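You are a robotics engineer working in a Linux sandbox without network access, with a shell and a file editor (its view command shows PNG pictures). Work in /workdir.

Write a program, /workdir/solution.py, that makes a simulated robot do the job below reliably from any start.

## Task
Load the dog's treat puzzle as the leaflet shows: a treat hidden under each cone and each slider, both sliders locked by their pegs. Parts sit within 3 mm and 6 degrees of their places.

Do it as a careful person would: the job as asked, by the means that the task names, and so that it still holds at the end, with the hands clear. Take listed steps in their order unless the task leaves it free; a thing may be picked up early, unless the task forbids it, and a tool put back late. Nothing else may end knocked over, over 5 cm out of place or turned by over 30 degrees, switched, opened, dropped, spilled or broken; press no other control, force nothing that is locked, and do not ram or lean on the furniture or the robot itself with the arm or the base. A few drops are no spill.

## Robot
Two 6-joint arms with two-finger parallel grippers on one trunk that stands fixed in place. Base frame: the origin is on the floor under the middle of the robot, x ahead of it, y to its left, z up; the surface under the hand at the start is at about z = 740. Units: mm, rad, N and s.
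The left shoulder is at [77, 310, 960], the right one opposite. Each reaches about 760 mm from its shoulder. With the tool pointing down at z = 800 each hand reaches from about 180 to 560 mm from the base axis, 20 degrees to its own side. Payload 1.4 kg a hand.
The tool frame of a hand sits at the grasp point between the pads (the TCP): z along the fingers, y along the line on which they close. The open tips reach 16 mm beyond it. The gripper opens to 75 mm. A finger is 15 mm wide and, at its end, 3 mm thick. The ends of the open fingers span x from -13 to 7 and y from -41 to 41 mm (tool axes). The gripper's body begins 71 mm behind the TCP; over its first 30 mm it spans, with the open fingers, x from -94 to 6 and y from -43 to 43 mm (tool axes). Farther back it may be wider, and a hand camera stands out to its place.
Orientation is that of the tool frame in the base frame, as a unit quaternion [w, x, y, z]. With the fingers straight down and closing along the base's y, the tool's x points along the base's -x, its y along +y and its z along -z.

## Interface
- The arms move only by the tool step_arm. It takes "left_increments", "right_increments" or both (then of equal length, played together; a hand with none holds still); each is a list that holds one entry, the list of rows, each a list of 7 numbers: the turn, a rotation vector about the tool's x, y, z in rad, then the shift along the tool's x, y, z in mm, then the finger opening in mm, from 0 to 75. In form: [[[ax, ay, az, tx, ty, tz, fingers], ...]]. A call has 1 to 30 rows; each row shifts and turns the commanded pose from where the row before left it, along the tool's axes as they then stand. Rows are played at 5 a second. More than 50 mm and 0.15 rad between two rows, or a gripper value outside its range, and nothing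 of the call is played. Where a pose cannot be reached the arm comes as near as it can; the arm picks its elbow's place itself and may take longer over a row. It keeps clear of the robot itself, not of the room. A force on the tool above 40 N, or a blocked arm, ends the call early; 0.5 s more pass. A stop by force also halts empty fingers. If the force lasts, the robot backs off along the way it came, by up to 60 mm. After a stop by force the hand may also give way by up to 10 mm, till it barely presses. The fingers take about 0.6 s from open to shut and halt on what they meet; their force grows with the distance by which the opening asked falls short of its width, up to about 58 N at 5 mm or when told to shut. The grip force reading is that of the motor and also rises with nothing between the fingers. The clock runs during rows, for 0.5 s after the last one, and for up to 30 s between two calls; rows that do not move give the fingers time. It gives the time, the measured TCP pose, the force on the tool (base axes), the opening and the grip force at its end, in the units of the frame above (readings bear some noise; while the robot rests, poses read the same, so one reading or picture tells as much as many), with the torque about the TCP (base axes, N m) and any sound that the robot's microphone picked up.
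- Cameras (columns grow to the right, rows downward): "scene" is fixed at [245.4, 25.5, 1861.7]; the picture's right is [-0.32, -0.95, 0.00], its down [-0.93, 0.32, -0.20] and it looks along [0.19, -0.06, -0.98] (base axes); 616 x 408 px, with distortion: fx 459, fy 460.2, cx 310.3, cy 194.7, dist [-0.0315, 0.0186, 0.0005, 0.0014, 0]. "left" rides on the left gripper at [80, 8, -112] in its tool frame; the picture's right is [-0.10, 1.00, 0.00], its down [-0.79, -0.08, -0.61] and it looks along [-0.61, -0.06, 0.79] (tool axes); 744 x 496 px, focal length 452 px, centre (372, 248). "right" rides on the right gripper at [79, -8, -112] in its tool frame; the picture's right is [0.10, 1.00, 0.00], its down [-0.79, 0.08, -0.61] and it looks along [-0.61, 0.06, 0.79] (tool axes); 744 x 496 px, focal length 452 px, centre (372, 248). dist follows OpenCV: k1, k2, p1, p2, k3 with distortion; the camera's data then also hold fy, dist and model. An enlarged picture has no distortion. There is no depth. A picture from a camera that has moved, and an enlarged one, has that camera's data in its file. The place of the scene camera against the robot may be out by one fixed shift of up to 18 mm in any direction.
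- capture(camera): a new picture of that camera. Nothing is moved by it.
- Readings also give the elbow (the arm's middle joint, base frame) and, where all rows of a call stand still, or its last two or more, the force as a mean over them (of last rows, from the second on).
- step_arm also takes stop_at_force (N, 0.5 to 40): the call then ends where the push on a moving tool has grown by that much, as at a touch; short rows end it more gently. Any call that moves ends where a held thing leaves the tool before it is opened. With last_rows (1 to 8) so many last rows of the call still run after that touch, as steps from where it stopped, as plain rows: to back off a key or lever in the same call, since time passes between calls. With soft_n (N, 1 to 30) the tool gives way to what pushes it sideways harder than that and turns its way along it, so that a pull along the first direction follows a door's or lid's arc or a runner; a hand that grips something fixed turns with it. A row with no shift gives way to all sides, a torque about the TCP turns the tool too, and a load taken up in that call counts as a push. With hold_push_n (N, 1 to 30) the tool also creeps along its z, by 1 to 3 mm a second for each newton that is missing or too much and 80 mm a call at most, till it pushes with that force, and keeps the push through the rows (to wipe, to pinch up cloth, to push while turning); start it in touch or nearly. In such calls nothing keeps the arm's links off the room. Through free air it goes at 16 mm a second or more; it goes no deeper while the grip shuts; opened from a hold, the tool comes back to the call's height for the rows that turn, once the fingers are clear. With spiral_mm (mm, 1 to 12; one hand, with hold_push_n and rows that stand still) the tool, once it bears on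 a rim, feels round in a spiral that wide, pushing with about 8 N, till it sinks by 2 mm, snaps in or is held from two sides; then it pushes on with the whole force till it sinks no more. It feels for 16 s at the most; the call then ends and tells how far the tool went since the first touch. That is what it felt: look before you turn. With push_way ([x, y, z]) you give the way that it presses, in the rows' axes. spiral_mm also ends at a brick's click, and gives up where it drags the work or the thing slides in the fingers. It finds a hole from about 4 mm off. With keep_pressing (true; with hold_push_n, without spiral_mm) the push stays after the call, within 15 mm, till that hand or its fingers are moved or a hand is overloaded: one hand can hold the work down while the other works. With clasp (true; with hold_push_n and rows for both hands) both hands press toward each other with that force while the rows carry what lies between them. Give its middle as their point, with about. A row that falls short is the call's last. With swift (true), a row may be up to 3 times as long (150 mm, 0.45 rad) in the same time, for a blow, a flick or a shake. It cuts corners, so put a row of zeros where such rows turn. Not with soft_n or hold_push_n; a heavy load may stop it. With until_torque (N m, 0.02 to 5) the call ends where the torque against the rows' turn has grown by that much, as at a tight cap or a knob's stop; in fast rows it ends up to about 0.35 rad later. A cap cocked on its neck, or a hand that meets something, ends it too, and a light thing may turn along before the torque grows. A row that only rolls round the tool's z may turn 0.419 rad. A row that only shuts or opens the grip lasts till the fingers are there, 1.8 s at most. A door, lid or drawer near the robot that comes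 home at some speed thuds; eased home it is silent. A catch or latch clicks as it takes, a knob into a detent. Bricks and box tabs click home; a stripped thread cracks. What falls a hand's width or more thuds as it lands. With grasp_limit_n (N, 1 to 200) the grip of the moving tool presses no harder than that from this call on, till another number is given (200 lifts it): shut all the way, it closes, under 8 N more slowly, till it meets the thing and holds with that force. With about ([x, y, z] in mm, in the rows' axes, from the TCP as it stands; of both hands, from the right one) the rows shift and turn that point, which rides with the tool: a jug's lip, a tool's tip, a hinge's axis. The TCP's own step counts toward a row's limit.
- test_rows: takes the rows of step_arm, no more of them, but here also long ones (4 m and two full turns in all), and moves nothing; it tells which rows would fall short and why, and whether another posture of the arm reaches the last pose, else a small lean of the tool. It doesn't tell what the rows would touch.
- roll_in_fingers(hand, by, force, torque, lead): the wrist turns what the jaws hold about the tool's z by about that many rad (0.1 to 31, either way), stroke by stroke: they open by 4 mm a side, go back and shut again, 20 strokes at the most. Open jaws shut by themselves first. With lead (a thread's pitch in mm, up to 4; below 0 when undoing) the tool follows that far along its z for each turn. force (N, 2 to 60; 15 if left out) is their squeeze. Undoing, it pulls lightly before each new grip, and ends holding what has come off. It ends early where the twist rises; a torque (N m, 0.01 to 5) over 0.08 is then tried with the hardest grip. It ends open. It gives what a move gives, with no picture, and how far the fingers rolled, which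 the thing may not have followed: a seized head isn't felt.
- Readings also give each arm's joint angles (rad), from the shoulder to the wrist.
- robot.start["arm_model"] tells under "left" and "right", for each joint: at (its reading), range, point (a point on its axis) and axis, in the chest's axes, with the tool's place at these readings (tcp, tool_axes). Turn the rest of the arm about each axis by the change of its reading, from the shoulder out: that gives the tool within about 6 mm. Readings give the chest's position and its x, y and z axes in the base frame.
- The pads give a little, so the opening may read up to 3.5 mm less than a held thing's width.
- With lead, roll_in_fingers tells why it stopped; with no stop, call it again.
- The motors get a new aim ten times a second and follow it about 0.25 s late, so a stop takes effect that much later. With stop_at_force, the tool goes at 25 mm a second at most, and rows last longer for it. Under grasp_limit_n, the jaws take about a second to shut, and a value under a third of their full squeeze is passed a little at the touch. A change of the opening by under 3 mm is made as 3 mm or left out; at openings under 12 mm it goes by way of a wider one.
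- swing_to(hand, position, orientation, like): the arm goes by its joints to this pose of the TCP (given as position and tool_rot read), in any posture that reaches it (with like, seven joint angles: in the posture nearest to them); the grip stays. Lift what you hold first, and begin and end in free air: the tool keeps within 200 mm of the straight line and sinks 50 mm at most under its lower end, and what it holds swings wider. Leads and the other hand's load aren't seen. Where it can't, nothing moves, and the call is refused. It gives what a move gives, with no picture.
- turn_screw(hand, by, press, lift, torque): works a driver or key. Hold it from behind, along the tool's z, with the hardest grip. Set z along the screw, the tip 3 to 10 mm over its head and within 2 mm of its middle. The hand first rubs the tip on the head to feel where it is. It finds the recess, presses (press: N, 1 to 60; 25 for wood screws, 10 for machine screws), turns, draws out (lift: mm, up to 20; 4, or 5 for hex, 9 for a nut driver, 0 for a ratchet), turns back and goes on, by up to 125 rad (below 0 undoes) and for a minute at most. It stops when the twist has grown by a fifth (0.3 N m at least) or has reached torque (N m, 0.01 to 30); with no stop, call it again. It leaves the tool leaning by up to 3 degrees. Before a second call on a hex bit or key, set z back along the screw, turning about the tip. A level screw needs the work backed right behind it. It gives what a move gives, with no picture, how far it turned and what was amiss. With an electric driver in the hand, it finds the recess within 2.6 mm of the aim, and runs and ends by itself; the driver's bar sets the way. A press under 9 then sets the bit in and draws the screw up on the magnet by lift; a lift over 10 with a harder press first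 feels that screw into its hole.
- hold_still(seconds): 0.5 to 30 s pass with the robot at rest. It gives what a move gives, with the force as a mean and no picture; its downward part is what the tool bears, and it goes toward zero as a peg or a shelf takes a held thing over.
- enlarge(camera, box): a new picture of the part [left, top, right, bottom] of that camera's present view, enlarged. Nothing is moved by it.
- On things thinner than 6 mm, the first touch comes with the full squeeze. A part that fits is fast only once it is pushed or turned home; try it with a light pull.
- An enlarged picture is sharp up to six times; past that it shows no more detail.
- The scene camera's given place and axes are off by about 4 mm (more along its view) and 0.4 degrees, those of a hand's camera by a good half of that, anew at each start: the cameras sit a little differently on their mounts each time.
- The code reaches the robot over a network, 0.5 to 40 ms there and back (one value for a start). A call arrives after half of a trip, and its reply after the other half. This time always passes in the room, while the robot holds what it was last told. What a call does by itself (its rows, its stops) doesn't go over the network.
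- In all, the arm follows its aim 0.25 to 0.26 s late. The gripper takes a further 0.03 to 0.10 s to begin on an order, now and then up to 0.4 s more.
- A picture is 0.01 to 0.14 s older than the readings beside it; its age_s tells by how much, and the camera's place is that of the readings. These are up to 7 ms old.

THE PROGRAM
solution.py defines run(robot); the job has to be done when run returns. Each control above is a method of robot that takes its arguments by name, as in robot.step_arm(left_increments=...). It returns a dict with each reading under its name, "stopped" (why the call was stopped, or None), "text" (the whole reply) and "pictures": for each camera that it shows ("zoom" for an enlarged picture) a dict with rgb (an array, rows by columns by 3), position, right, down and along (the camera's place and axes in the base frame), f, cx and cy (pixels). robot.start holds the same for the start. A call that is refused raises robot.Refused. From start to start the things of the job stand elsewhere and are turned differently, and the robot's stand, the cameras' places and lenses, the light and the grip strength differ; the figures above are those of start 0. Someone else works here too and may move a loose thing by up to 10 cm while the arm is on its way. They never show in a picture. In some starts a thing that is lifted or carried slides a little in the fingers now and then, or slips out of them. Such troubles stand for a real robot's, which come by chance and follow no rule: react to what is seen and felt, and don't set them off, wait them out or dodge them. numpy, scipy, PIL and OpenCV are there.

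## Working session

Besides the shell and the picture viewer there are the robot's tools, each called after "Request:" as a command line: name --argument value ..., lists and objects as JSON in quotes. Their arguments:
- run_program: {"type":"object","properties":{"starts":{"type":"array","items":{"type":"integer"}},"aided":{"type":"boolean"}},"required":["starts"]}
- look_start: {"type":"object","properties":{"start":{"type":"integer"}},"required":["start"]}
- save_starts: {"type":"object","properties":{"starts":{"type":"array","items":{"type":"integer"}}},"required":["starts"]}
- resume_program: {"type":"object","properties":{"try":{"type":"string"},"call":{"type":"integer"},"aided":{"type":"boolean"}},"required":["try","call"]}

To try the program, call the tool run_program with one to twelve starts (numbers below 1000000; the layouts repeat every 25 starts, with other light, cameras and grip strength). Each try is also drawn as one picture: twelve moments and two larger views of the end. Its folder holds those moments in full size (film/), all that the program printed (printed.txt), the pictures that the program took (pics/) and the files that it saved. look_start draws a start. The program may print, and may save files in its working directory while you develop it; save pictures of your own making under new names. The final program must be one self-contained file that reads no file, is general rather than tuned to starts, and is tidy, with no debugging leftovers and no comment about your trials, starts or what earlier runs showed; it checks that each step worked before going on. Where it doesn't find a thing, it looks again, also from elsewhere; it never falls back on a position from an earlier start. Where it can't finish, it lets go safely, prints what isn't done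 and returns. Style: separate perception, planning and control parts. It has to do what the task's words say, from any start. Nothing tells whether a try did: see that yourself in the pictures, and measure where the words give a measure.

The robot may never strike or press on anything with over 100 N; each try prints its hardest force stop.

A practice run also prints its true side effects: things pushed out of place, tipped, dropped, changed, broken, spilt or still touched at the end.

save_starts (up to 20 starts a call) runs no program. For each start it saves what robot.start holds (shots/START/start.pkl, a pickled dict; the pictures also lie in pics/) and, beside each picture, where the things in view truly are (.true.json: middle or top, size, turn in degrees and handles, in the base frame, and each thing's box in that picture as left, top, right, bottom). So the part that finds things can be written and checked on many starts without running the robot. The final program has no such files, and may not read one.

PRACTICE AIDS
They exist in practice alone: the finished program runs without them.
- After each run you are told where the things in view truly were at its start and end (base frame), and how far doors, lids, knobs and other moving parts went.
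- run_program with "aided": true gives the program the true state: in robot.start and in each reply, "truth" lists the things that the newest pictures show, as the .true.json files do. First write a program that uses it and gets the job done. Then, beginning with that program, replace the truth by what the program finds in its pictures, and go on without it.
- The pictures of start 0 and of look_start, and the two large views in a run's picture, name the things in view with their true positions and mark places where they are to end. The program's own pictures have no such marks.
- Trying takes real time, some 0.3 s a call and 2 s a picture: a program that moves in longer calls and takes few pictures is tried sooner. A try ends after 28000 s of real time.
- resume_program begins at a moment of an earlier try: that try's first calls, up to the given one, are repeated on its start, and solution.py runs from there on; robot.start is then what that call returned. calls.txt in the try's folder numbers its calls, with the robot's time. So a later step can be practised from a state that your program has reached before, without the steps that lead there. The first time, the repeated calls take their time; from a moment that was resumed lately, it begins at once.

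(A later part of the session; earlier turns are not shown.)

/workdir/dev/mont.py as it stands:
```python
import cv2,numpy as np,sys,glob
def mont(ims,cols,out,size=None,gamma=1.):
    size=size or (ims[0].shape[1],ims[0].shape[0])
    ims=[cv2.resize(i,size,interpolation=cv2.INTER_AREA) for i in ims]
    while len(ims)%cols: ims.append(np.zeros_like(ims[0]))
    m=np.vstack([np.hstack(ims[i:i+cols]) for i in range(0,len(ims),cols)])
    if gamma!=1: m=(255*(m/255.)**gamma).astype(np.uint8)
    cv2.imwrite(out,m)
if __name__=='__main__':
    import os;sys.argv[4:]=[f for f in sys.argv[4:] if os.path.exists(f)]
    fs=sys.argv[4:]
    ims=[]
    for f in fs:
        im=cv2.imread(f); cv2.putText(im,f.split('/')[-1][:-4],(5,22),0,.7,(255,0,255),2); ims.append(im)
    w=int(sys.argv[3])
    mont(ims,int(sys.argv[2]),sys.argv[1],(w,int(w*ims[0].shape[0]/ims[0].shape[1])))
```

```bash
cd /workdir/dev; cat src/40_planning.py
```

```text
# ---------------------------------------------------------------- planning

TILTS = np.radians([*range(-35, 50, 5), *np.arange(50, 66, 1.5)])
AZIMUTHS = np.radians(np.arange(0, 360, 10))
ALL_TILTS = np.radians(np.arange(-85, 141, 5))
GRIP_POINT = np.array([-1.5, 0.0, 7.0])
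EASY_ROOM = np.array([0.5, 0.5, 0.9, 0.6, 0.7, 0.6])
LEAST_ROOM = np.array([0.1, 0.1, 0.42, 0.14, 0.12, 0.06])
FOLDED = np.array([0, -0.2, 2.05, 1.1, 0, 0])
RELEASE_SLACK = 10.0
TREAT_SLACK = 3.5
LOOK_BACK = 40.0
DETOUR_COST = 1.2
ELBOW_ROOM = 190.0
AIMED_FIT = 2.2


class World:
    """What stands where: the loose things, and for each filled slot its part's pose on the board.

    `hidden` tells which of the table's `spots` the scene camera cannot see.
    """

    def __init__(self, table):
        self.table, self.platform, self.board, self.leaflet = table, np.eye(4), None, None
        self.loose, self.placed = [], {}
        self.spots = apply(table, grid(range(180, 830, 30), range(-540, 541, 30), [8]))
        self.hidden = np.zeros(len(self.spots), bool)

    def vacant(self, shape):
        return [slot for slot in SLOTS if slot.shape is shape and slot not in self.placed]

    def missing(self, shape):
        return len(self.vacant(shape)) > sum(thing.shape is shape for thing in self.loose)

    def add(self, things):
        """Takes in those of these things that are not known yet."""
        self.loose += [thing for thing in things if all(length((thing.pose - other.pose)[:2, 3]) > 22
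                                                        for other in self.parts() if other.shape is thing.shape)]

    def neighbours(self, thing):
        """The other loose parts near a thing, first those between it and the robot."""
        near = [other for other in self.loose if 0 < length(other.middle - thing.middle) < ELBOW_ROOM]
        return sorted(near, key=lambda other: length(other.middle - thing.middle + (70, 0, 0)))

    def well_under(self, thing):
        """The vacant well into which a loose treat has fallen, or None."""
        middle = apply(inverse(self.board), [thing.middle])[0]
        return next((slot for slot in self.vacant(TREAT) if thing.shape is TREAT
                     and length((middle - slot.home[:3, 3])[:2]) < 9), None)

    def offset(self, slot):
        return (self.placed[slot] - slot.home)[:2, 3]

    def askew(self, shape):
        return [slot for slot in self.placed if slot.shape is shape and length(self.offset(slot)) > AIMED_FIT]

    def parts(self, without=None):
        """All parts but one loose thing or the part in one slot."""
        return [thing for thing in self.loose if thing is not without] + [
            Thing(slot.shape, self.board @ place) for slot, place in self.placed.items() if slot is not without]

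    def mask_surroundings(self, view, margin):
        """Marks in a view the platform, the leaflet, and all that is beside the table."""
        pixels = np.stack(np.meshgrid(*map(np.arange, view.size)), -1)
        view.covered |= ~over_table(self.table, view.at_height(pixels, TABLE + 20))
        for solid, pose in ((PLATFORM, self.platform), (LEAFLET, self.leaflet)):
            if pose is not None:
                view.covered |= grown(view.silhouette(solid.pieces, pose), margin)

    def find_loose(self, view, shapes, margin):
        """The parts of these shapes that show in a view, other than those in their slots."""
        self.mask_surroundings(view, margin)
        view.board = self.board
        for slot, place in self.placed.items():
            view.covered |= grown(view.silhouette(slot.shape.pieces, self.board @ place), margin)
        return [thing for shape in shapes for thing in find_things(view, shape)]

    def clearance(self, points, without=None, board=True):
        """For each set of points, the least distance from the things on and around the table."""
        solids = [(PLATFORM, self.platform), (RAILING, self.table), (LEAFLET, self.leaflet),
                  (BOARD.block, self.board if board else None)]
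        solids += [(thing.shape, thing.pose) for thing in self.parts(without)]
        distance = np.full(points.shape[:-1], 60.0)
        for solid, pose in solids:
            if pose is not None:
                corners = apply(pose, np.vstack(solid.pieces))
                near = np.all((points > corners.min(0) - 60) & (points < corners.max(0) + 60), -1)
                distance[near] = np.minimum(distance[near], solid.distance(apply(inverse(pose), points[near])))
        return distance.min(-1)

    def bare(self, spots):
        return over_table(self.table, spots, 40) & (self.clearance(spots[:, None]) > 45) & (spots[:, 0] < 640)


@dataclass
class Transfer:
    """One pick and place; the part goes into the slot, or with no slot onto the table at the spot."""
    cost: float
    hand: str
    thing: Thing
    grip: np.ndarray
    width: float
    slot: Slot = None
    spot: np.ndarray = None


def cheapest(transfers):
    return min((transfer for transfer in transfers if np.isfinite(transfer.cost)), key=lambda way: way.cost, default=None)


def cheapest_grip(thing, grips, width, hand, costs, **target):
    index = np.unravel_index(costs.argmin(), costs.shape)
    return Transfer(costs[index], hand, thing, grips[index], width, **target)


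def look_pose(tools):
    """From where the hand looks at a part before it moves in to grip it."""
    return raised(tools @ moved(0, 0, -LOOK_BACK), 12)


def pick_opening(thing, width):
    return min(width + (9 if thing.on_board else 20), WIDE_OPEN)


def grips_at(tip_height, tilts=TILTS):
    """Tool poses in a part's frame, by tilt and azimuth."""
    tilt = tilts[:, None]
    height = tip_height + 9 * np.cos(tilt) + np.where(tilt > 0, 7, -5) * np.sin(tilt)
    return moved(0, 0, height) @ pointing(AZIMUTHS, tilt) @ moved(*-GRIP_POINT)


def all_grips(shape, width, tip_height):
    """Grips from any side; those in which the pads would not meet the part at this width are not numbers."""
    grips = grips_at(tip_height, ALL_TILTS)
    clear = shape.distance(apply(grips, finger_points(width + 1, range(0, 72, 4)))).min(-1) > 0
    meets = shape.distance(apply(grips, grid((-8, -4, 0, 4), [width / 2 - 1], (4, 8, 12)))).min(-1) < 0
    square = (shape is not SLIDER or width == shape.width) | (np.abs(np.sin(2 * AZIMUTHS)) < 0.1)
    return np.where((clear & meets & square)[..., None, None], grips, np.nan)


def spins(shape):
    """The turns about its own axis that leave a part looking the same."""
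    return np.array([0, np.pi]) if shape is SLIDER else AZIMUTHS


def over_spins(shape, costs):
    """For each grip, the least cost over the turns that leave the part looking the same."""
    steps = np.rint(spins(shape) / AZIMUTHS[1]).astype(int)
    return np.min([np.roll(costs, step, -1) for step in steps], 0)


def finger_lift(tools, opening, gap=0.0):
    """How far above these poses, given in the board's frame, the fingers have to stay to leave this gap."""
    points = apply(tools, finger_points(opening, (0, 2, 4, 6, 8, 10, 12, 15, 19, 25, 35)))
    return np.maximum((BOARD.surface(points, 1.2) + gap - points[..., 2]).max(-1), 0)


def drop_height(tools):
    """From how high over its place a treat has to be let go, given the tool poses that would put it there."""
    return finger_lift(tools, TREAT.width + TREAT_SLACK, 1.5)


def varied(tools, merit, count):
    """Poses of high merit that differ from each other, the best first."""
    chosen = []
    for _ in range(count):
        chosen.append(tools[merit.argmax()])
        apart = length(tools[:, :3, 3] - chosen[-1][:3, 3]) / 90, length(tools[:, :3, 1] - chosen[-1][:3, 1]) / 0.6
        merit = merit * (1 - 0.7 * np.exp(-np.hypot(*apart) ** 2))
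    return chosen


class Planner:
    """Chooses parts, hands, grips and paths, and shuns the hands and tool poses listed in `mishaps`."""

    def __init__(self, world, calibration):
        self.world, self.calibration = world, calibration
        self.mishaps = []

    def strain(self, hand, tools):
        """Grows as the joints near their limits or the elbow straightens; infinite beyond reach."""
        room = self.calibration.room(hand, self.calibration.read_joints(hand, tools))
        return np.where(np.all(room > LEAST_ROOM, -1), 4 * np.sum(np.maximum(1 - room / EASY_ROOM, 0) ** 2, -1), np.inf)

    def effort(self, hand, tools, opening, without=None, at_board=False):
        """The cost of working at these tool poses: joint strain, tilt, and nearness to other things."""
        cost = self.strain(hand, tools) + 0.3 * self.strain(hand, raised(tools, 35))
        usable = np.isfinite(cost) & (tools[..., 2, 2] < -0.3) & (np.abs(tools[..., 2, 1]) < 0.5)
        cost[~usable], tools = np.inf, tools[usable]
        body, tips = apply(tools, body_points(hand, opening)), apply(tools, tip_points(opening))
        room = np.min([self.world.clearance(body, without), body[..., 2].min(-1) - TABLE,
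                       self.world.clearance(tips, without, board=not at_board)], 0)
        cost[usable] += np.where((room > 3) & (tips[..., 2].min(-1) > TABLE + 1.5),
                                 2 * np.maximum(1 - room / 20, 0) ** 2, np.inf)
        cost[usable] += 0.6 * (tool_tilt(tools) - 0.25) ** 2 + 8 * tools[:, 2, 1] ** 2
        for other, pose in self.mishaps:
            alike = (other == hand) * np.exp((np.sum(tools[:, :3, :3] * pose[:3, :3], (1, 2)) - 3) / 0.3)
            cost[usable] += (0.1 + 0.6 * alike) * np.exp(-(length(tools[:, :2, 3] - pose[:2, 3]) / 70) ** 2)
        return cost

    def blindness(self, tools, point, without, board):
        """The cost of other things standing between the hand's camera and a point."""
        rays = ((tools @ CAMERA)[..., None, :3, 3] - point) * np.linspace(0.2, 1, 10)[:, None]
        return 3 * np.clip(1 - self.world.clearance(point + rays, without, board) / 20, 0, 1.5) ** 2

    def pick_costs(self, hand, thing, grips, width):
        tools, opening = thing.pose @ grips, pick_opening(thing, width)
        cost = np.maximum(self.effort(hand, tools, opening, thing, thing.on_board),
                          self.effort(hand, look_pose(tools), opening, thing) - 1)
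        usable = np.isfinite(cost)
        cost[usable] += np.maximum(*(self.blindness(poses, apply(thing.pose, [8 * UP])[0], thing, not thing.on_board)
                                     for poses in (look_pose(tools[usable]), tools[usable])))
        if thing.on_board:
            cost[usable] += np.where(finger_lift(inverse(self.world.board) @ tools[usable], opening) > 0, np.inf, 0)
        return cost

    def slot_costs(self, hand, slot, grips):
        """The cost of putting a part into a slot with these grips; a flat view of the board counts against them."""
        board, opening = self.world.board, slot.shape.width + RELEASE_SLACK
        flat_view = 12 * np.maximum(tool_tilt(grips) - 0.52, 0) ** 2
        if slot.shape is TREAT:
            lift = drop_height(slot.home @ grips)
            return flat_view + 0.25 * np.maximum(lift - 9.6, 0) + self.effort(hand, board @ raised(slot.home @ grips, lift), opening, None, True)
        places = (slot.entry, slot.home) if slot.shape is SLIDER else (slot.home,)
        cost = np.max([self.effort(hand, board @ place @ grips, opening, None, True) for place in places], 0)
        rim = apply(board, [(*slot.entry[:2, 3], slot.rim)])[0]
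        return (cost + flat_view + 0.3 * self.blindness(board @ slot.entry @ grips, rim, None, False)
                + np.where(finger_lift(slot.home @ grips, opening) > 0, np.inf, 0))

    def free_spots(self, count, without=None):
        """Places on the table with room around them, the best first."""
        spots = grid(np.arange(270, 520, 30), np.arange(-330, 200, 30), [TABLE + 5])
        room = np.minimum(self.world.clearance(spots[:, None] + circle(45, 0, 8), without), 45)
        reach = np.max([length(spots[:, :2] - shoulder(hand)[:2]) for hand in SIDE], 0)
        merit, chosen = np.where(room > 8, room - np.maximum(reach - 420, 0) / 4, -np.inf), []
        while len(chosen) < count and np.isfinite(merit.max()):
            chosen.append(spots[merit.argmax()])
            merit[length(spots - chosen[-1]) < 80] = -np.inf
        return [on_table(x, y, 0) for x, y, _ in chosen]

    def next_transfer(self, shape):
        """The first move of the cheapest way to bring loose parts of this shape into their slots."""
        loose = [thing for thing in self.world.loose if thing.shape is shape]
        slots, grips, spots = self.world.vacant(shape), grips_at(shape.tip_height), self.free_spots(3)
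        picks = {thing: {hand: self.pick_costs(hand, thing, grips, shape.width) for hand in SIDE}
                 for thing in loose if thing.upright and not thing.on_board}
        things = [thing for thing in picks if np.isfinite(list(picks[thing].values())).any()]
        if not things:
            return self.last_resort(shape, loose)
        ends = {(hand, slot): over_spins(shape, self.slot_costs(hand, slot, grips)) for hand in SIDE for slot in slots}
        stops = [{hand: self.pick_costs(hand, Thing(shape, spot), grips, shape.width) for hand in SIDE} for spot in spots]
        options = {}
        for thing, slot in itertools.product(things, slots):
            transfer = partial(cheapest_grip, thing, grips, shape.width)
            ways = [transfer(hand, picks[thing][hand] + ends[hand, slot], slot=slot) for hand in SIDE]
            for (spot, stop), step in itertools.product(zip(spots, stops), range(18 if shape is SLIDER else 1)):
                stop = {hand: np.roll(costs, -step, -1) for hand, costs in stop.items()}
                onward = DETOUR_COST + min((stop[hand] + ends[hand, slot]).min() for hand in SIDE)
                ways += [transfer(hand, picks[thing][hand] + over_spins(shape, stop[hand]) + onward,
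                                  spot=spot @ turned(Z, AZIMUTHS[step])) for hand in SIDE]
            options[thing, slot] = min(ways, key=lambda way: way.cost)
        costs = np.array([[min(options[thing, slot].cost, 100) for slot in slots] for thing in things])
        best = cheapest(options[things[i], slots[j]] for i, j in zip(*linear_sum_assignment(costs)))
        if best is None:
            raise Setback(f"the place of a {shape.name} is out of reach")
        return best

    def last_resort(self, shape, things):
        """For parts that no usual grip gets at: a transfer that retrieves one, or else clears a neighbour away."""
        transfers = (self.retrieval(thing, self.free_spots(3, thing)) for thing in things)
        clearings = (self.retrieval(other, [spot for spot in self.free_spots(8)
                                            if length(spot[:3, 3] - thing.middle) > ELBOW_ROOM][:3])
                     for thing in things for other in self.world.neighbours(thing))
        transfer = next(filter(None, itertools.chain(transfers, clearings)), None)
        if transfer is None:
            raise Setback(f"no {shape.name} is within reach" if things else f"no loose {shape.name} is to be seen")
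        return transfer

    def retrieval(self, thing, spots):
        """A transfer that stands a fallen or outlying part up at one of these spots, or else lays it there; or None.

        If no square grip will do, the fingers close askew and so turn the part between them.
        """
        for skews in ((0,), (-0.2, 0.2), (-0.4, 0.4)):
            best = cheapest(way for skew, hold in itertools.product(skews, thing.shape.holds)
                            for way in self._retrievals(thing, spots, skew, *hold))
            if best:
                return best
        return self.tipping(thing, spots) if thing.shape is TREAT else None

    def tipping(self, thing, spots):
        """A transfer that takes a treat that stands on edge by its faces and lets it fall flat at a spot; or None."""
        turn, flip, short = grid(AZIMUTHS, (-np.pi / 2, np.pi / 2), (3, 5, 7)).T
        grips = TREAT.middle @ turned(Z, turn) @ turned(X, flip) @ moved(0, 0, -TIP - short)
        return cheapest(cheapest_grip(thing, grips, TREAT.height, hand,
                                      self.pick_costs(hand, thing, grips, TREAT.height) + short / 5, spot=spot)
                        for hand in SIDE for spot in spots[:1])

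    def _retrievals(self, thing, spots, skew, width, tip_height):
        shape, grips = thing.shape, all_grips(thing.shape, width, tip_height)
        skewed = grips @ turned(Z, skew) @ moved(0, 0, -11 * abs(skew))
        room = shape.distance(apply(skewed, finger_points(pick_opening(thing, width), range(0, 72, 4)))).min(-1)
        picks = {hand: self.pick_costs(hand, thing, skewed, width) + np.where(room > 1, width != shape.width, np.inf)
                 for hand in SIDE}
        if not np.isfinite(list(picks.values())).any():
            return
        transfer, leans = partial(cheapest_grip, thing, skewed, width), np.abs(ALL_TILTS[:, None] - ALL_TILTS)
        for spot in spots:
            uprights = {hand: self.effort(hand, spot @ grips, width + RELEASE_SLACK, thing) for hand in SIDE}
            stand = {hand: np.min(costs.min(1) + np.where(leans < shape.safe_lean, 4 * leans ** 2, np.inf), 1)[:, None]
                     for hand, costs in uprights.items()}
            yield from (transfer(hand, picks[hand] + stand[hand], spot=spot) for hand in SIDE)
            for lying in [] if thing.upright else spot @ shape.toppled(shape.fallen, 8):
                there = {hand: self.pick_costs(hand, Thing(shape, lying), grips, width) for hand in SIDE}
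                onward = 2 * DETOUR_COST + min((there[hand] + stand[hand]).min() for hand in SIDE)
                yield from (transfer(hand, picks[hand] + over_spins(shape, there[hand]) + onward, spot=lying) for hand in SIDE)

    def landing(self, hand, held, opening, spot):
        """The cost and the tool pose of letting a held part go so that it comes to rest at the spot."""
        shape, upright = held.shape, lean(spot) < 0.1
        turns = AZIMUTHS if upright else spins(shape)
        leans = np.array([-1.08, 1.08]) if by_faces(held.pose) else np.linspace(-1, 1, 11) * shape.safe_lean * upright
        tools = (spot @ turned(Z, turns) @ inverse(held.pose))[:, None] @ turned(X if by_faces(held.pose) else Y, leans)
        tools = shape.grounded(tools @ held.pose, TABLE) @ inverse(held.pose)
        costs = self.effort(hand, tools, opening) + 4 * leans ** 2
        costs += (shape is SLIDER) * 3 * np.abs(np.sin(turns))[:, None]
        return costs.min(), tools[np.unravel_index(costs.argmin(), costs.shape)]

    def doubtful(self, thing):
        """Whether a thing needs a close look before it is reached for."""
        troubled = any(length(pose[:2, 3] - thing.middle[:2]) < 70 for _, pose in self.mishaps)
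        return not thing.upright or thing.on_board or troubled

    def stroking(self, slot):
        """A hand, and its pose about the point of touch, for stroking a treat across its well, best not forwards."""
        touches = pointing(AZIMUTHS, np.radians([[17], [24], [31], [38], [45]])) @ moved(-5.5, 0, -TIP)
        start = moved(*slot.home[:3, 3] + TREAT.height * UP)
        ends = [moved(*unit(self.world.offset(slot)) * mm, 0) @ start @ touches for mm in (9, -4)]
        lift = np.maximum(*(finger_lift(end, 0, 1.2) for end in ends))
        forwards = np.maximum(0.2 - touches[..., :2, 2] @ unit(self.world.offset(slot)) / length(touches[..., :2, 2]), 0)
        costs = np.array([0.4 * lift + 1.2 * forwards ** 2 + self.effort(hand, self.world.board @ start @ touches, 0, slot, True)
                          for hand in SIDE])
        return self._best_hand(costs, touches, slot)

    def sliding(self, slot):
        """A hand and a grip for sliding home a slider that is already in its channel."""
        grips, places = grips_at(SLIDER.tip_height), (self.world.placed[slot], slot.home)
        tools = [self.world.board @ moved(*place[:3, 3]) @ grips for place in places]
        costs = np.max([[self.effort(hand, tool, SLIDER.width + 14, slot, True) for hand in SIDE] for tool in tools], 0)
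        return self._best_hand(costs, grips, slot)

    @staticmethod
    def _best_hand(costs, tools, slot):
        hand, *index = np.unravel_index(costs.argmin(), costs.shape)
        if not np.isfinite(costs.min()):
            raise Setback(f"the {slot.name} is out of reach")
        return list(SIDE)[hand], tools[tuple(index)]

    def best_spin(self, costs, shape):
        if not np.isfinite(costs.min()):
            raise Setback(f"the {shape.name} cannot be put there as it is held")
        return turned(Z, spins(shape)[costs.argmin()])

    def folded(self, hand, swings):
        """Tool poses with the arm drawn in and the hand well above the table, swung so far to the arm's own side."""
        return self.calibration.true_pose(hand, FOLDED + np.outer(SIDE[hand] * np.radians(swings), np.eye(6)[0]))

    def route(self, hand, start, goals, points):
        """Joint readings that lead clear of everything to the first goal that allows it, if need be with the arm drawn in."""
        for goal in goals:
            path = self.arch(hand, start, goal, points)
            if path is not None:
                return path
        hubs = self.folded(hand, range(-45, 76, 15))
        for goal in goals[:3]:
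            for hub in hubs[np.argsort(sum(length((hubs - end)[:, :2, 3]) for end in (start, goal)))]:
                legs = self.arch(hand, start, hub, points), self.arch(hand, hub, goal, points)
                if all(leg is not None for leg in legs):
                    return np.vstack(legs)
        raise Setback(f"there is no clear way for the {hand} hand")

    def arch(self, hand, start, goal, points):
        """Joint readings from one tool pose up, across and down to another, clear of everything; or None."""
        to_joints = partial(self.calibration.read_joints, hand)
        ends = np.minimum(self.calibration.room(hand, to_joints(np.array([start, goal]))).min(0), EASY_ROOM)
        widest, path = -np.inf, None
        for lift, swing in itertools.product((0, 20, 40, 65, 95, 130), (False, True)):
            height = min(start[2, 3], goal[2, 3]) + lift
            tops = [raised(pose, max(height - pose[2, 3], 0)) for pose in (start, goal)]
            across = np.linspace(*to_joints(np.array(tops)), 30) if swing else to_joints(straight(*tops, 30))
            room = self.calibration.room(hand, across)
            poses = self.calibration.true_pose(hand, across)
            reach = length(poses[:, :2, 3] - shoulder(hand)[:2])
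            if (np.all(room > np.minimum(EASY_ROOM / 2, ends) - 0.1 * np.maximum(ends, 0.1))
                    and reach.min() > min(reach[0], reach[-1], 260) - 15):
                gaps = self.world.clearance(apply(poses, points))
                if gaps.min() > max(widest + 2, min(4, *gaps[[0, -1]] - 1) if lift > 60 else 4):
                    widest = gaps.min()
                    path = np.vstack([to_joints(straight(start, tops[0])), across, to_joints(straight(tops[1], goal))])
                if widest > 18:
                    break
        return path

    def onward(self, hand, held, opening):
        """The best slot or, failing that, spot on the table for a part that is in the fingers and is free at this opening."""
        shape, grips = held.shape, turned(Z, spins(held.shape)) @ inverse(held.pose)
        slots = self.world.vacant(shape) if opening < shape.width + RELEASE_SLACK + 5 else []
        transfer = partial(Transfer, hand=hand, thing=held, grip=None, width=None)
        ways = [transfer(self.slot_costs(hand, slot, grips).min(), slot=slot) for slot in slots]
        ways += [transfer(DETOUR_COST + 1 + self.landing(hand, held, opening, spot)[0], spot=spot) for spot in self.free_spots(8)]
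        best = cheapest(ways)
        if best is None:
            raise Setback(f"the {shape.name} cannot be put anywhere as it is held")
        return best

    def out_of_the_way(self, hand, tools, eye):
        """Those of these tool poses that are safe, first the ones in which the arm hides least from the eye."""
        *_, elbow, wrist, tool = link_poses(hand, self.calibration.true_joints(hand, tools))
        body = apply(tools, body_points(hand, WIDE_OPEN))
        forearm = np.linspace(elbow[:, :3, 3], wrist[:, :3, 3], 12, axis=1)
        points = np.concatenate([forearm, body[:, ::3]], 1)
        shadows = eye + (points - eye) * ((TABLE - eye[2]) / (points[..., 2:] - eye[2]))
        hiding = 1.0 * over_table(self.world.table, shadows, 30)
        if self.world.board is not None:
            hiding += 3 * (length(shadows - self.world.board[:3, 3]) < 230)
        costs = hiding.mean(1) + 0.1 * self.strain(hand, tools) + np.where(self.world.clearance(body) > 30, 0, np.inf)
        return tools[np.argsort(costs)][:np.isfinite(costs).sum()]

    def parking_poses(self, hand, eye):
        return self.out_of_the_way(hand, self.folded(hand, range(0, 91, 15)), eye)

    def waiting_poses(self, hand, tool, eye):
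        """Poses low over bare table, for a hand that holds a part and keeps it leaning as it does."""
        x, y, yaw = grid(range(280, 470, 60), SIDE[hand] * np.arange(140, 500, 60), AZIMUTHS[::3]).T
        tools = moved(x, y, TABLE + 95) @ turned(Z, yaw) @ moved(*-tool[:3, 3]) @ tool
        below = np.column_stack([x, y, np.full(len(x), TABLE)])
        usable = over_table(self.world.table, below, 110) & (self.world.clearance(below[:, None]) > 35)
        return self.out_of_the_way(hand, tools[usable], eye)

    def lookouts(self, hand):
        """Tool poses well above the table that the hand reaches easily, and where its camera then is."""
        swing, reach, height, yaw, tilt = grid(np.arange(-1.2, 1.3, 0.24), range(260, 560, 58), (125, 160),
                                               (-0.5, 0, 0.5), np.arange(0, 1.1, 0.25)).T
        tools = moved(*shoulder(hand)[:2], TABLE) @ turned(Z, swing) @ moved(reach, 0, height) @ pointing(yaw, tilt)
        tools = tools[(tools[:, 0, 3] > 280) & (np.abs(tools[:, 1, 3] + 90) < 430)]
        tools = tools[(self.effort(hand, tools, WIDE_OPEN) < 1.0) & (self.strain(hand, tools) < 0.3)]
        return tools, (tools @ CAMERA)[:, :3, 3]

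    def plain_views(self, hand):
        """Tool poses in which the hand's camera sees the open fingertips against the bare table."""
        tools, eyes = self.lookouts(hand)
        rays = apply(tools, grid((-2, 13), (-46, -30, 30, 46), [TIP])) - eyes[:, None]
        behind = np.concatenate([eyes[:, None] + rays * (TABLE + z - eyes[:, None, 2:]) / rays[..., 2:] for z in (5, 30)], 1)
        merit = np.minimum(self.world.clearance(behind), 40) * over_table(self.world.table, behind, 90).all(1)
        return varied(tools, merit * (1 - self.effort(hand, tools, WIDE_OPEN) / 4), 4)

    def board_views(self, hand):
        """Tool poses from which the hand's camera sees much of the board."""
        tools, eyes = self.lookouts(hand)
        share = in_sight(apply(inverse(tools), apply(self.world.board, BOARD.points[::8]))).mean(1)
        rays = eyes - apply(self.world.board, [BOARD.TOP * UP])
        return varied(tools, share * unit(rays)[:, 2] / np.maximum(length(rays), 300), 6)

    def close_look(self, thing):
        """A hand and a tool pose from which its camera has a near, steep and free view of a thing."""
        options = []
        for hand in SIDE:
            tools, eyes = self.lookouts(hand)
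            shown = in_sight(apply(inverse(tools), thing.middle + circle(45, 0, 8))).mean(1)
            hindered = self.blindness(tools, thing.middle, thing, not thing.on_board) + self.effort(hand, tools, WIDE_OPEN)
            merit = shown ** 3 * unit(eyes - thing.middle)[:, 2] / length(eyes - thing.middle) / (1 + hindered)
            options.append((merit.max(), hand, tools[merit.argmax()]))
        return max(options, key=lambda option: option[0])[1:]

    def search_views(self, count):
        """Hands and tool poses that look over the table between them, first where the scene camera cannot."""
        options, seen, spots = [], [], self.world.spots
        for hand in SIDE:
            tools, eyes = self.lookouts(hand)
            options += [(hand, tool) for tool in tools]
            seen.append(in_sight(apply(inverse(tools), spots)) & (unit(eyes[:, None] - spots)[..., 2] > 0.6))
        seen = np.vstack(seen)
        worth = np.where(self.world.hidden, 5.0, 1.0) * (self.world.clearance(spots[:, None]) > 5)
        for _ in range(count):
            best = np.argmax(seen @ worth)
            worth[seen[best]] /= 8
            yield options[best]
```

```bash
cd /workdir/dev; cat src/60_skills.py
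```

```text
# ---------------------------------------------------------------- control: picking and placing

GENTLE, FIRM = 3, 20
MOST_GIVE = 17.0
SLIPS = np.array([moved(*GRIP_POINT + depth * CAMERA[:3, 2]) @ turned(Y, turn) @ moved(*-GRIP_POINT)
                  for depth, turn in grid((-7, 0, 7), np.radians(np.arange(-48, 49, 8)))])


class Handler:
    """Picks parts up and puts them down with one arm.

    `held` is the part in the fingers, in the tool frame, and `board` the board's pose as this hand last saw it.
    """

    def __init__(self, arm, world, planner):
        self.arm, self.hand, self.world, self.planner = arm, arm.hand, world, planner
        self.held = self.board = None

    def travel(self, *goals, rest=4):
        """Goes to the first of these poses to which there is a clear way."""
        arm = self.arm
        points = [body_points(self.hand, arm.read("width")), tip_points(arm.read("width"))]
        if self.held:
            points.append(apply(self.held.pose, self.held.shape.corners[::3]))
        arm.follow(self.planner.route(self.hand, arm.pose, goals, np.vstack(points)), rest=rest)
        arm.resync()

    def retreat(self):
        if self.arm.pose[2, 3] < TABLE + 90:
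            self.arm.rise(35)

    def fix_mount(self):
        """Finds where the camera sits on the hand, from how it sees the fingertips."""
        arm = self.arm
        for pose in self.planner.plain_views(self.hand):
            self.travel(pose)
            arm.look(self.world.bare)
            view = arm.look_closely(apply(arm.pose, tip_points(WIDE_OPEN + 10)))
            shift = fingertip_shift(view, arm.pose, arm.read("width"))
            if shift is not None:
                arm.mount = moved(*shift) @ arm.mount
                return

    def calibrate(self):
        """Learns the arm's errors from three views of the board."""
        self.fix_mount()
        arm, wanted = self.arm, 3
        for pose in self.planner.board_views(self.hand):
            with suppress(Setback):
                self.travel(pose, rest=6)
                view = arm.look(self.world.bare)
                self.accept_board(fit_board(view, search_board(view, self.world.board), [0.04] * 3 + [15] * 3))
                arm.calibration.learn(self.hand, arm.joints, apply(self.board, BOARD.outline),
                                      apply(self.world.board, BOARD.outline), [2, 2, 0.7])
                wanted -= 1
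            if not wanted:
                return
        raise Setback(f"the {self.hand} hand does not see the board")

    def look_around(self, pose):
        """Looks for the missing parts from this tool pose."""
        self.arm.opening = WIDE_OPEN
        self.travel(pose)
        self.world.add(self.world.find_loose(self.arm.look(), filter(self.world.missing, SHAPES), 8))

    def examine(self, thing, pose):
        """Looks from this tool pose at how a thing lies, and strikes it off the list if it is not there."""
        shape, world = thing.shape, self.world
        self.arm.opening, self.board = WIDE_OPEN, world.board
        self.travel(pose, rest=6)
        seen = world.find_loose(self.close_view(thing, 4), [shape], 8)
        found = min(seen, key=lambda other: length(other.middle - thing.middle), default=None)
        if found is None or length(found.middle - thing.middle) > 40:
            world.loose.remove(thing)
            return
        turn = 0.2 if found.on_board else 0.03
        thing.pose = self.measure(found, [turn, turn, 0.2, 5, 5, 3 if found.on_board else 1.5])
        if not thing.on_board:
            thing.pose = on_table(*thing.pose[:2, 3], heading(thing.pose)) if found.upright else shape.grounded(thing.pose, TABLE)

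    def close_view(self, thing, margin=1.2):
        """An enlarged view round a thing, with the placed parts in front of it marked as covered."""
        corners = apply(thing.pose, thing.shape.corners)
        view = self.arm.look_closely(thing.middle + margin * (corners - thing.middle))
        view.board = self.board
        for slot, place in self.world.placed.items():
            other = Thing(slot.shape, self.board @ place)
            if slot.shape is not TREAT and length(other.middle - view.eye) < length(thing.middle - view.eye) - 15:
                view.covered |= grown(view.silhouette(other.shape.pieces, other.pose), 6)
        return view

    @staticmethod
    def trusted(fit, shape):
        if fit.matched < 12 or fit.share < 0.45:
            raise Setback(f"the {shape.name} is not where it should be")
        return fit.pose

    def fit(self, thing, doubt, loyalty=1.0):
        """Fits a part to an enlarged picture; the doubts are along the hand's forward, sideways and upward axes."""
        view, stiffness = self.close_view(thing), stiffness_of(doubt, bearing(self.arm.pose))
        fit = fit_part(view, thing.shape, thing.pose, stiffness, loyalty)
        return fit if fit.share > 0.7 else best_of([fit, fit_shaded(view, thing.shape, thing.pose, stiffness)])

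    def measure(self, thing, doubt):
        return self.trusted(self.fit(thing, doubt), thing.shape)

    def measure_seated(self, slot):
        """Measures where the part in a slot sits."""
        self.track_board()
        near = self.world.placed[slot]
        fit = fit_seated(self.close_view(Thing(slot.shape, self.board @ near)), slot, near)
        self.world.placed[slot] = inverse(self.board) @ self.trusted(fit, slot.shape)

    def find_board(self):
        self.accept_board(refind_board(self.arm.look(), self.world.board))

    def track_board(self):
        view = self.arm.look()
        fit = fit_board(view, self.board, [0.004] * 3 + [1.5] * 3, (8, 6, 4, 3, 2, 2))
        self.accept_board(fit if fit.share > 0.8 else best_of([fit, refind_board(view, self.world.board)]))

    def accept_board(self, fit):
        if fit.matched < 30 or fit.share < 0.5:
            raise Setback("the board is not where it should be")
        self.board = fit.pose

    def pick(self, thing, grip, width):
        arm, shape = self.arm, thing.shape
        arm.opening, self.board = pick_opening(thing, width), self.world.board
        self.travel(look_pose(thing.pose @ grip), rest=8)
        view = arm.look()
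        slid = slide_onto(view, shape, thing.pose, part_mask(view, shape))
        if slid.share < (0.3 if thing.on_board else 0.5):
            raise Setback(f"the {shape.name} is not where it should be")
        seen, turn = Thing(shape, slid.pose), 0.04 if thing.on_board else 0.012
        seen.pose = self.measure(seen, [turn, turn, 0.1, 6, 6, 4])
        arm.move(seen.pose @ grip @ moved(0, 0, -LOOK_BACK / 2), rest=4)
        arm.resync()
        seen.pose = self.measure(seen, [turn, turn, 0.05, 3, 3, 3])
        for _ in range(4):
            arm.move(seen.pose @ grip, stride=5, rest=2)
            seen.pose = self.measure(seen, [turn, turn, 0.05, 2, 2, 2])
            miss = (seen.pose @ grip - arm.pose)[:3, 3]
            if length(miss) < 1.6 and abs(miss[2]) < (0.7 if shape is TREAT else 1.6):
                break
        self.close_on(seen, width, GENTLE if shape is TREAT else FIRM)
        self.world.loose.remove(thing)
        arm.rise(25)
        self.check_held(sideways=1.5)

    def close_on(self, thing, width, force):
        """Shuts the fingers on a thing, and opens them again if they do not stop at this width."""
        arm, opening = self.arm, self.arm.opening
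        arm.set_opening(0, grasp_limit_n=force)
        if not -4.5 < arm.read("width") - width < 2.5:
            arm.set_opening(opening)
            raise Setback(f"the {thing.shape.name} is not in the fingers")
        self.held = Thing(thing.shape, between_fingers(thing.shape, inverse(arm.pose) @ thing.pose))

    def holds(self):
        """Whether a part is in the fingers; one that has gone is forgotten."""
        if self.arm.read("width") < 5:
            self.held = None
        return self.held is not None

    def check_held(self, sideways=0.3):
        """Measures how the part sits in the fingers, and seeks it all round if it does not show where it was."""
        name = self.held.shape.name
        if not self.holds():
            raise Setback(f"the {name} has slipped out of the fingers")
        shape, tool, doubt = self.held.shape, self.arm.pose, [0.015, 0.04, 0.05, 2, sideways, 2]
        squeezed = tool @ squeeze(shape, self.arm.read("width"))
        before = Thing(shape, squeezed @ self.held.pose)
        fit = self.fit(before, doubt, loyalty=1.05)
        if fit.share < 0.75:
            view = self.close_view(before, 2)
            sought = search_part(view, shape, squeezed @ SLIPS @ self.held.pose,
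                                 stiffness_of([0.015, 0.15, 0.05, 8, 1, 8], bearing(tool)))
            again = self.fit(Thing(shape, sought.pose), doubt)
            if again.share * colour_match(view, shape, again) > (fit.share + 0.08) * colour_match(view, shape, fit):
                fit = again
        change = change_between(before.pose, self.trusted(fit, shape))
        self.held.pose = inverse(tool) @ nudged(tool @ self.held.pose, change)
        if length(change[:3]) > 0.1 or length(change[3:]) > 5:
            raise Slip(f"the {shape.name} has shifted in the fingers")

    def tool_for(self, place, height=0.0):
        """The tool pose that brings the held part this high over a place on the board."""
        return self.board @ raised(place, height) @ inverse(self.held.pose)

    def on_board(self):
        return inverse(self.board) @ self.arm.pose @ self.held.pose

    def miss(self, place):
        """How far the held part is from a place, along the board's axes."""
        return (self.on_board() - place)[:3, 3]

    def align(self, place, tolerance):
        """Servos the held part to a place above the board."""
        for _ in range(6):
            self.arm.move(self.tool_for(place), stride=5, rest=2)
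            self.arm.resync()
            self.track_board()
            self.check_held()
            if np.all(np.abs(self.miss(place)) < tolerance):
                break

    def place(self, slot):
        shape = slot.shape
        grips = turned(Z, spins(shape)) @ inverse(self.held.pose)
        spin = self.planner.best_spin(self.planner.slot_costs(self.hand, slot, grips), shape)
        entry = slot.entry @ spin
        self.board = self.world.board
        self.travel(self.tool_for(entry, 85 - entry[2, 3]), rest=6)
        self.find_board()
        self.check_held()
        self.align(raised(entry, BOARD.TOP + 7 - entry[2, 3]), (2, 2, 3))
        if shape is TREAT:
            self.align(raised(entry, drop_height(entry @ inverse(self.held.pose))), (0.9, 0.9, 0.8))
        else:
            self.insert(entry, slot.rim - entry[2, 3])
        self.world.placed[slot] = entry
        if shape is SLIDER:
            self.held = None
            self.arm.set_opening(SLIDER.width + 6)
            self.slide(slot)
        else:
            self.release(shape)

    def insert(self, place, depth):
        """Lowers the held part past the rim, which is this far above its place; where it catches, it is moved round."""
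        tolerance = (1.5, 0.6, 2) if self.held.shape is SLIDER else (0.8, 0.8, 2)
        for radius in (2, 2.5, 3.5, 3.5):
            self.align(raised(place, depth + 3), tolerance)
            self.arm.move(self.tool_for(place, depth - 6), stride=1.5, rest=1)
            if self.miss(place)[2] > depth - 3.8:
                self.arm.stir(radius)
            if self.miss(place)[2] < depth - 2.5 and self.seat(place, depth):
                return
        raise Setback(f"the {self.held.shape.name} does not go in")

    def seat(self, place, depth):
        """Presses the held part straight down from where it is; tells whether it went in."""
        for press in (1.5, 4.5):
            self.arm.move(raised(self.arm.pose, -self.miss(place)[2] - press), stride=1.5, rest=1)
            self.track_board()
            self.check_held()
            if not 2 < self.miss(place)[2] < depth - 4:
                break
        return self.miss(place)[2] < depth - 7

    def slide(self, slot):
        """Takes the slider between the fingers lightly and slides it under the lips, up to the channel's end."""
        arm, placed = self.arm, self.world.placed
        self.measure_seated(slot)
        outward, home = np.sign(slot.home[0, 3]), slot.home @ turned(Z, np.pi * (placed[slot][0, 0] < 0))
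        try:
            self.close_on(Thing(SLIDER, self.board @ placed[slot]), SLIDER.width, GENTLE)
            for _ in range(6):
                left = self.world.offset(slot)[0] * outward
                goal = left - 24 if left > 22 else -7
                arm.move(self.tool_for(moved(outward * goal, 0, 0) @ home, -1.5), stride=3, rest=2)
                self.track_board()
                placed[slot] = moved(outward * max(self.miss(home)[0] * outward, 0), 0, 0) @ home
                if goal < 0:
                    break
            arm.relax()
        finally:
            self.release(SLIDER)

    def reach_slider(self, slot, grip):
        """Brings the open fingers round the knob of a slider that sits in its channel."""
        arm, placed = self.arm, self.world.placed
        arm.opening = SLIDER.width + 14
        self.travel(self.world.board @ moved(*placed[slot][:3, 3] + 50 * UP) @ grip, rest=6)
        self.find_board()
        for height in (22, 0):
            self.measure_seated(slot)
            arm.move(self.board @ moved(*placed[slot][:3, 3] + height * UP) @ grip, stride=5, rest=2)

    def centre_treat(self, slot, touch):
        """Strokes a treat towards the middle of its well with the shut fingertips, which carry it part of their way."""
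        arm, world = self.arm, self.world
        top = slot.home[:3, 3] + TREAT.height * UP
        arm.opening = 0.0
        self.travel(world.board @ moved(*top + 60 * UP) @ touch, rest=6)
        self.find_board()
        carry, press, look_height = 0.4, 1.5, 8 + 70 * max(np.pi - lean(touch) - 0.3, 0)
        for _ in range(6):
            offset = np.append(world.offset(slot), 0)
            stroke = -unit(offset) * min(length(offset) / carry, 14)
            start = top + offset - stroke / 2
            arm.move(self.board @ moved(*start + 5 * UP) @ touch, stride=6, rest=2)
            arm.resync()
            self.track_board()
            arm.move(self.board @ moved(*start - press * UP) @ touch, stride=1.5, rest=1)
            self.drag(inverse(touch), start + stroke)
            arm.rise(look_height, stride=4, rest=2)
            self.measure_seated(slot)
            if length(world.offset(slot)) < AIMED_FIT - 0.6:
                break
            carry = np.clip((world.offset(slot) - offset[:2]) @ stroke[:2] / (stroke @ stroke), 0.05, 1)
            press += 0.6 * (carry < 0.06)
        arm.rise(25)

    def drag(self, contact, goal):
        """Draws a point of the tool that rests on something to a place over the board, making up for the arm's give."""
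        def way_left():
            self.track_board()
            return (goal - (inverse(self.board) @ self.arm.pose @ contact)[:3, 3]) * (1, 1, 0)

        left, give = way_left(), np.zeros(3)
        for _ in range(6):
            step = unit(left) * min(length(left), MOST_GIVE - length(give))
            if step @ unit(left) < 1:
                break
            self.arm.sweep(self.board[:3, :3] @ step)
            expected, left = left - step, way_left()
            give += left - expected
        self.arm.sweep(self.board[:3, :3] @ -give)

    def free_opening(self, shape):
        """An opening at which the fingers are clear of the part between them."""
        return min(max(shape.width, self.arm.read("width")) + (TREAT_SLACK if shape is TREAT else RELEASE_SLACK), WIDE_OPEN)

    def release(self, shape):
        self.held = None
        self.arm.set_opening(self.free_opening(shape))
        self.arm.rise(28, stride=5)

    def set_down(self, spot):
        shape = self.held.shape
        self.board = self.world.board
        self.travel(raised(self.landing(spot), 25))
        self.check_held()
        self.arm.move(raised(self.landing(spot), -2), stride=3, rest=2)
        self.release(shape)
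        self.world.loose.append(Thing(shape, spot))

    def landing(self, spot):
        cost, tool = self.planner.landing(self.hand, self.held, self.free_opening(self.held.shape), spot)
        if not np.isfinite(cost):
            raise Setback(f"the {self.held.shape.name} cannot be put down as it is held")
        return tool

    def let_go(self):
        """Lowers the held part, as it is held, onto the table below and opens the fingers."""
        arm, shape = self.arm, self.held.shape
        points = np.vstack([apply(self.held.pose, shape.corners), body_points(self.hand, WIDE_OPEN),
                            tip_points(arm.read("width"))])
        arm.move(raised(arm.pose, TABLE + 1 - apply(arm.pose, points)[:, 2].min()), stride=4, rest=2)
        self.release(shape)
```

```bash
cd /workdir/dev; cat src/35_calibration.py src/50_arm.py; cat off.py; cat build.py
```

```text
# ---------------------------------------------------------------- perception: where the hands truly are

class Calibration:
    """Maps joint readings to true tool poses in the scene camera's frame, learnt from what the hand cameras see.

    Each arm has six joint offsets, a shift of its tool and a shift of its base; a last shift is shared by both.
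    The offsets are taken to leave the tool's position unchanged in the middle of the arm's range.
    """
    ARM_DOUBT = np.concatenate([np.radians([0.6, 0.8, 1.0, 3.0, 2.2, 2.6]), [1.5, 1.5, 2.5], [2.5] * 3])
    DOUBT = np.concatenate([ARM_DOUBT, ARM_DOUBT, [9.0, 9.0, 2.0]])
    MIDDLE = {hand: joint_angles(hand, moved(400, 280 * side, 860) @ pointing(0, 0)) for hand, side in SIDE.items()}

    def __init__(self):
        self.errors = np.zeros(len(self.DOUBT))
        self.sightings = {hand: [] for hand in SIDE}

    def _parts(self, hand, errors=None):
        """The shift of an arm's base, its joint offsets and the shift of its tool."""
        errors = self.errors if errors is None else errors
        offsets, tool, base = np.split(errors[:12] if hand == "left" else errors[12:24], [6, 9])
        middle = self.MIDDLE[hand]
        base = base + errors[24:] - (tool_pose(hand, middle + offsets) - tool_pose(hand, middle))[:3, 3]
        return moved(*base), offsets, moved(*tool)

    @property
    def robot_pose(self):
        return moved(*self.errors[24:])

    def true_pose(self, hand, q, errors=None):
        base, offsets, tool = self._parts(hand, errors)
        return base @ tool_pose(hand, q + offsets) @ tool

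    def true_joints(self, hand, pose):
        base, _, tool = self._parts(hand)
        return joint_angles(hand, inverse(base) @ pose @ inverse(tool))

    def read_joints(self, hand, pose):
        """The joint readings at which the tool truly has this pose."""
        return self.true_joints(hand, pose) - self._parts(hand)[1]

    def room(self, hand, q):
        """How far the joints are from their limits at these readings, whether the readings are right or not."""
        offsets = self._parts(hand)[1]
        return np.minimum(q + np.minimum(offsets, 0) - JOINT_LOW, JOINT_HIGH - q - np.maximum(offsets, 0))

    def forget(self, hand):
        self.sightings[hand] = []

    def learn(self, hand, q, seen, known, doubt):
        """Takes in points, as the hand saw them under the present mapping and as the scene camera knows them."""
        in_tool = apply(inverse(self.true_pose(hand, q)), seen)
        self.sightings[hand] += [np.concatenate([q, a, b, doubt]) for a, b in zip(in_tool, known)]
        tables = {name: np.array(rows) for name, rows in self.sightings.items() if rows}

        def misfit(scaled):
            gaps = [(apply(self.true_pose(name, rows[:, :6], scaled * self.DOUBT), rows[:, None, 6:9])[:, 0]
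                     - rows[:, 9:12]) / rows[:, 12:] for name, rows in tables.items()]
            gaps = np.vstack(gaps).ravel()
            return np.concatenate([gaps / (1 + (gaps / 3) ** 2) ** 0.25, scaled])

        self.errors = least_squares(misfit, self.errors / self.DOUBT, max_nfev=15).x * self.DOUBT


# ---------------------------------------------------------------- control: one arm

LAST_ROOM = np.array([0.02, 0.02, 0.28, 0.02, 0.02, 0.02])


class Arm:
    """Moves one arm to true poses and looks through its camera."""

    def __init__(self, robot, hand, calibration):
        self.robot, self.hand, self.calibration = robot, hand, calibration
        self.reply = robot.start
        self.command = self.reading
        self.opening = WIDE_OPEN
        self.picture = robot.start["pictures"][hand]
        self.mount = inverse(self.reading) @ camera_pose(self.picture)
        self.whites = []

    def read(self, name):
        return self.reply[f"{self.hand}_{name}"]

    @property
    def reading(self):
        pose = moved(*self.read("position"))
        pose[:3, :3] = Rotation.from_quat(np.roll(self.read("tool_rot"), -1)).as_matrix()
        return pose

    @property
    def joints(self):
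        return joint_angles(self.hand, self.reading)

    @property
    def pose(self):
        return self.calibration.true_pose(self.hand, self.joints)

    def play(self, commands, **options):
        """Plays one row for each commanded pose."""
        for first in range(0, len(commands), 30):
            rows = []
            for command in commands[first:first + 30]:
                step = inverse(self.command) @ command
                row = [*Rotation.from_matrix(step[:3, :3]).as_rotvec(), *step[:3, 3], self.opening]
                rows.append([float(value) for value in row])
                self.command = command
            try:
                self.reply = self.robot.step_arm(**{f"{self.hand}_increments": [rows]}, **options)
                trouble = self.reply["stopped"] or next((name for name in self.reply if "out of reach" in name), None)
            except self.robot.Refused as refusal:
                trouble = str(refusal)
            if trouble:
                self.command = self.reading
                raise Setback(f"the {self.hand} arm's move ended early ({trouble})")

    def resync(self):
        """In free air: takes up half of the drift between the supposed command and the reading."""
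        self.command = nudged(self.command, change_between(self.command, self.reading) / 2)

    def relax(self):
        """Takes the command back to where the tool has come to rest."""
        self.play(list(straight(self.command, self.reading, 4)[1:]))

    def sweep(self, shift):
        """Shifts the command slowly from where it is, so that a push against something is kept."""
        self.play(list(straight(self.command, moved(*shift) @ self.command, int(length(shift)) + 2)[1:]))

    def stir(self, radius):
        """Takes the command slowly round a level circle and back, keeping the push."""
        ring = circle(radius, 0, 16)
        shifts = np.vstack([ring[0] / 2, ring, ring[0], ring[0] / 2, np.zeros((2, 3))])
        self.play(list(moved(*shifts.T) @ self.command))

    def wait(self, rows=2, **options):
        self.play([self.command] * rows, **options)

    def set_opening(self, opening, **options):
        self.opening = float(opening)
        self.wait(3, **options)

    def follow(self, path, stride=25.0, rest=0, **options):
        """Goes along a path of joint readings, more slowly where the elbow is nearly straight."""
        poses = tool_pose(self.hand, path)
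        stretch = 1 / np.sin(np.maximum(path[:, 2] - ELBOW_KINK, 0.1) / 2)
        turns = Rotation.from_matrix(np.swapaxes(poses[1:, :3, :3], 1, 2) @ poses[:-1, :3, :3]).magnitude()
        effort = np.max([length(np.diff(poses[:, :3, 3], axis=0)) / stride, turns / 0.09,
                         np.abs(np.diff(path, axis=0)).max(1) / 0.11, np.abs(np.diff(stretch)) / 0.15], 0)
        effort = np.concatenate([[0], np.cumsum(effort + 1e-9)])
        count = int(effort[-1]) + 1
        marks = np.append(np.arange(0.5, count), [count] * (1 + rest)) * effort[-1] / count
        rows = np.stack([np.interp(marks, effort, column) for column in path.T], 1)
        self.play(list(tool_pose(self.hand, rows)), **options)

    def move(self, goal, stride=10.0, rest=1, **options):
        """Goes straight to a true pose."""
        if not self.reaches(goal):
            raise Setback(f"the {self.hand} arm does not reach there")
        self.follow(self.calibration.read_joints(self.hand, straight(self.pose, goal)), stride, rest, **options)

    def reaches(self, goal):
        here, there = self.calibration.room(self.hand, self.calibration.read_joints(self.hand, np.array([self.pose, goal])))
        return np.all(there > np.minimum(LAST_ROOM, here - 0.01))

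    def rise(self, height, stride=6.0, rest=1):
        """Goes up; where the arm cannot go straight up, it gives way to the side as little as it has to."""
        shifts = np.vstack([circle(0, height, 1)] + [circle(share * height, height, 12) for share in (0.2, 0.5, 1)])
        goals = moved(*shifts.T) @ self.pose
        self.move(next(filter(self.reaches, goals), goals[0]), stride, rest)

    def view(self, picture):
        pose = self.pose @ self.mount
        view = View(picture, pose, np.median(self.whites, 0) if self.whites else np.ones(3))
        fingers = [np.vstack([finger_corners(self.read("width"), side, depth) for depth in (0, 70)]) for side in (1, -1)]
        body = grid([-94, 8], [-70, 70], [-52, -70])
        view.covered = grown(view.silhouette(fingers + [body], self.pose), int(view.focal / 110))
        return view

    def look(self, bare=None):
        """A new view; given a test for spots of bare table, the white balance is learnt from it."""
        picture = self.robot.capture(camera=self.hand)["pictures"][self.hand]
        white = table_white(picture, self.pose @ self.mount, bare) if bare else None
        if white is not None:
            self.whites.append(white)
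        return self.view(picture)

    def look_closely(self, points):
        """An enlarged view that holds these points."""
        lens = Lens(self.picture, self.pose @ self.mount)
        return self.view(enlarged(self.robot, self.hand, lens, points))


from dbg import *
import glob,os,time,sol
def load(path):
    r=pickle.load(open(path,'rb'));pic=dict(r['pic']);pic['rgb']=cv2.imdecode(pic['png'],1)
    v=View(pic,r['pose'],r['white']);v.covered=np.unpackbits(r['covered'])[:v.covered.size].reshape(v.covered.shape)>0;v.board=r['board'];return v,r
def recs(run,kind): return sorted(glob.glob(f'/workdir/runs/{run}*/d/*_{kind}.pkl'))
import glob,sys
src=''.join(open(f).read() for f in sorted(glob.glob('/workdir/dev/src/[0-9]*.py'))).rstrip()+'\n'
open('/workdir/dev/sol.py','w').write(src)
if len(sys.argv)>1:
    if sys.argv[1]=='final': open('/workdir/solution.py','w').write(src)
    else: open('/workdir/solution.py','w').write("import sys\nsys.path.insert(0,'/workdir/dev')\n"+open('/workdir/dev/'+sys.argv[1]+'.py').read())
```

```bash
cd /workdir/dev; python3 mont.py /tmp/m.png 3 616 ../shots/2/pics/*scene.png ../shots/157/pics/*scene.png ../shots/202/pics/*scene.png ../shots/259/pics/*scene.png ../shots/150/pics/*scene.png ../shots/250/pics/*scene.png; grep -n "def find_table" -A12 src_041/32_scene.py; grep -n "table" src/*.py | grep -v "^src/32_scene" | grep -n "\.table"
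```

```text
8:def find_table(view):
9-    """Pose of the table's middle line, from the steps in colour at its two side edges."""
10-    middles, score = np.arange(-320, 100, 4.0), 0
11-    for side in (1, -1):
12-        inner, outer = (view.pixels(apply(on_table(0, middles, 0), grid(range(250, 880, 10), [side * y], [0])))
13-                        for y in (TABLE_HALF_WIDTH - 9, TABLE_HALF_WIDTH + 9))
14-        step = sum(np.abs(view.lookup(channel, inner, np.nan) - view.lookup(channel, outer, np.nan))
15-                   for channel in (view.light, view.saturation))
16-        score += np.nansum(np.minimum(step, 0.4) * (view.lookup(view.saturation, inner, 1) < 0.13), 1)
17-    return on_table(0, middles[score.argmax()], 0)
18-
19-
20-def mosaic(tiles):
8:src/40_planning.py:25:        self.table, self.platform, self.board, self.leaflet = table, np.eye(4), None, None
11:src/40_planning.py:66:        view.covered |= ~over_table(self.table, view.at_height(pixels, TABLE + 20))
13:src/40_planning.py:81:        solids = [(PLATFORM, self.platform), (RAILING, self.table), (LEAFLET, self.leaflet),
14:src/40_planning.py:93:        return over_table(self.table, spots, 40) & (self.clearance(spots[:, None]) > 45) & (spots[:, 0] < 640)
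20:src/40_planning.py:424:        hiding = 1.0 * over_table(self.world.table, shadows, 30)
22:src/40_planning.py:438:        usable = over_table(self.world.table, below, 110) & (self.world.clearance(below[:, None]) > 35)
25:src/40_planning.py:455:        merit = np.minimum(self.world.clearance(behind), 40) * over_table(self.world.table, behind, 90).all(1)
34:src/70_job.py:48:        view = self.look(apply(self.world.table, grid((TABLE_NEAR, TABLE_FAR), (-570, 570), (0, 100))))
```

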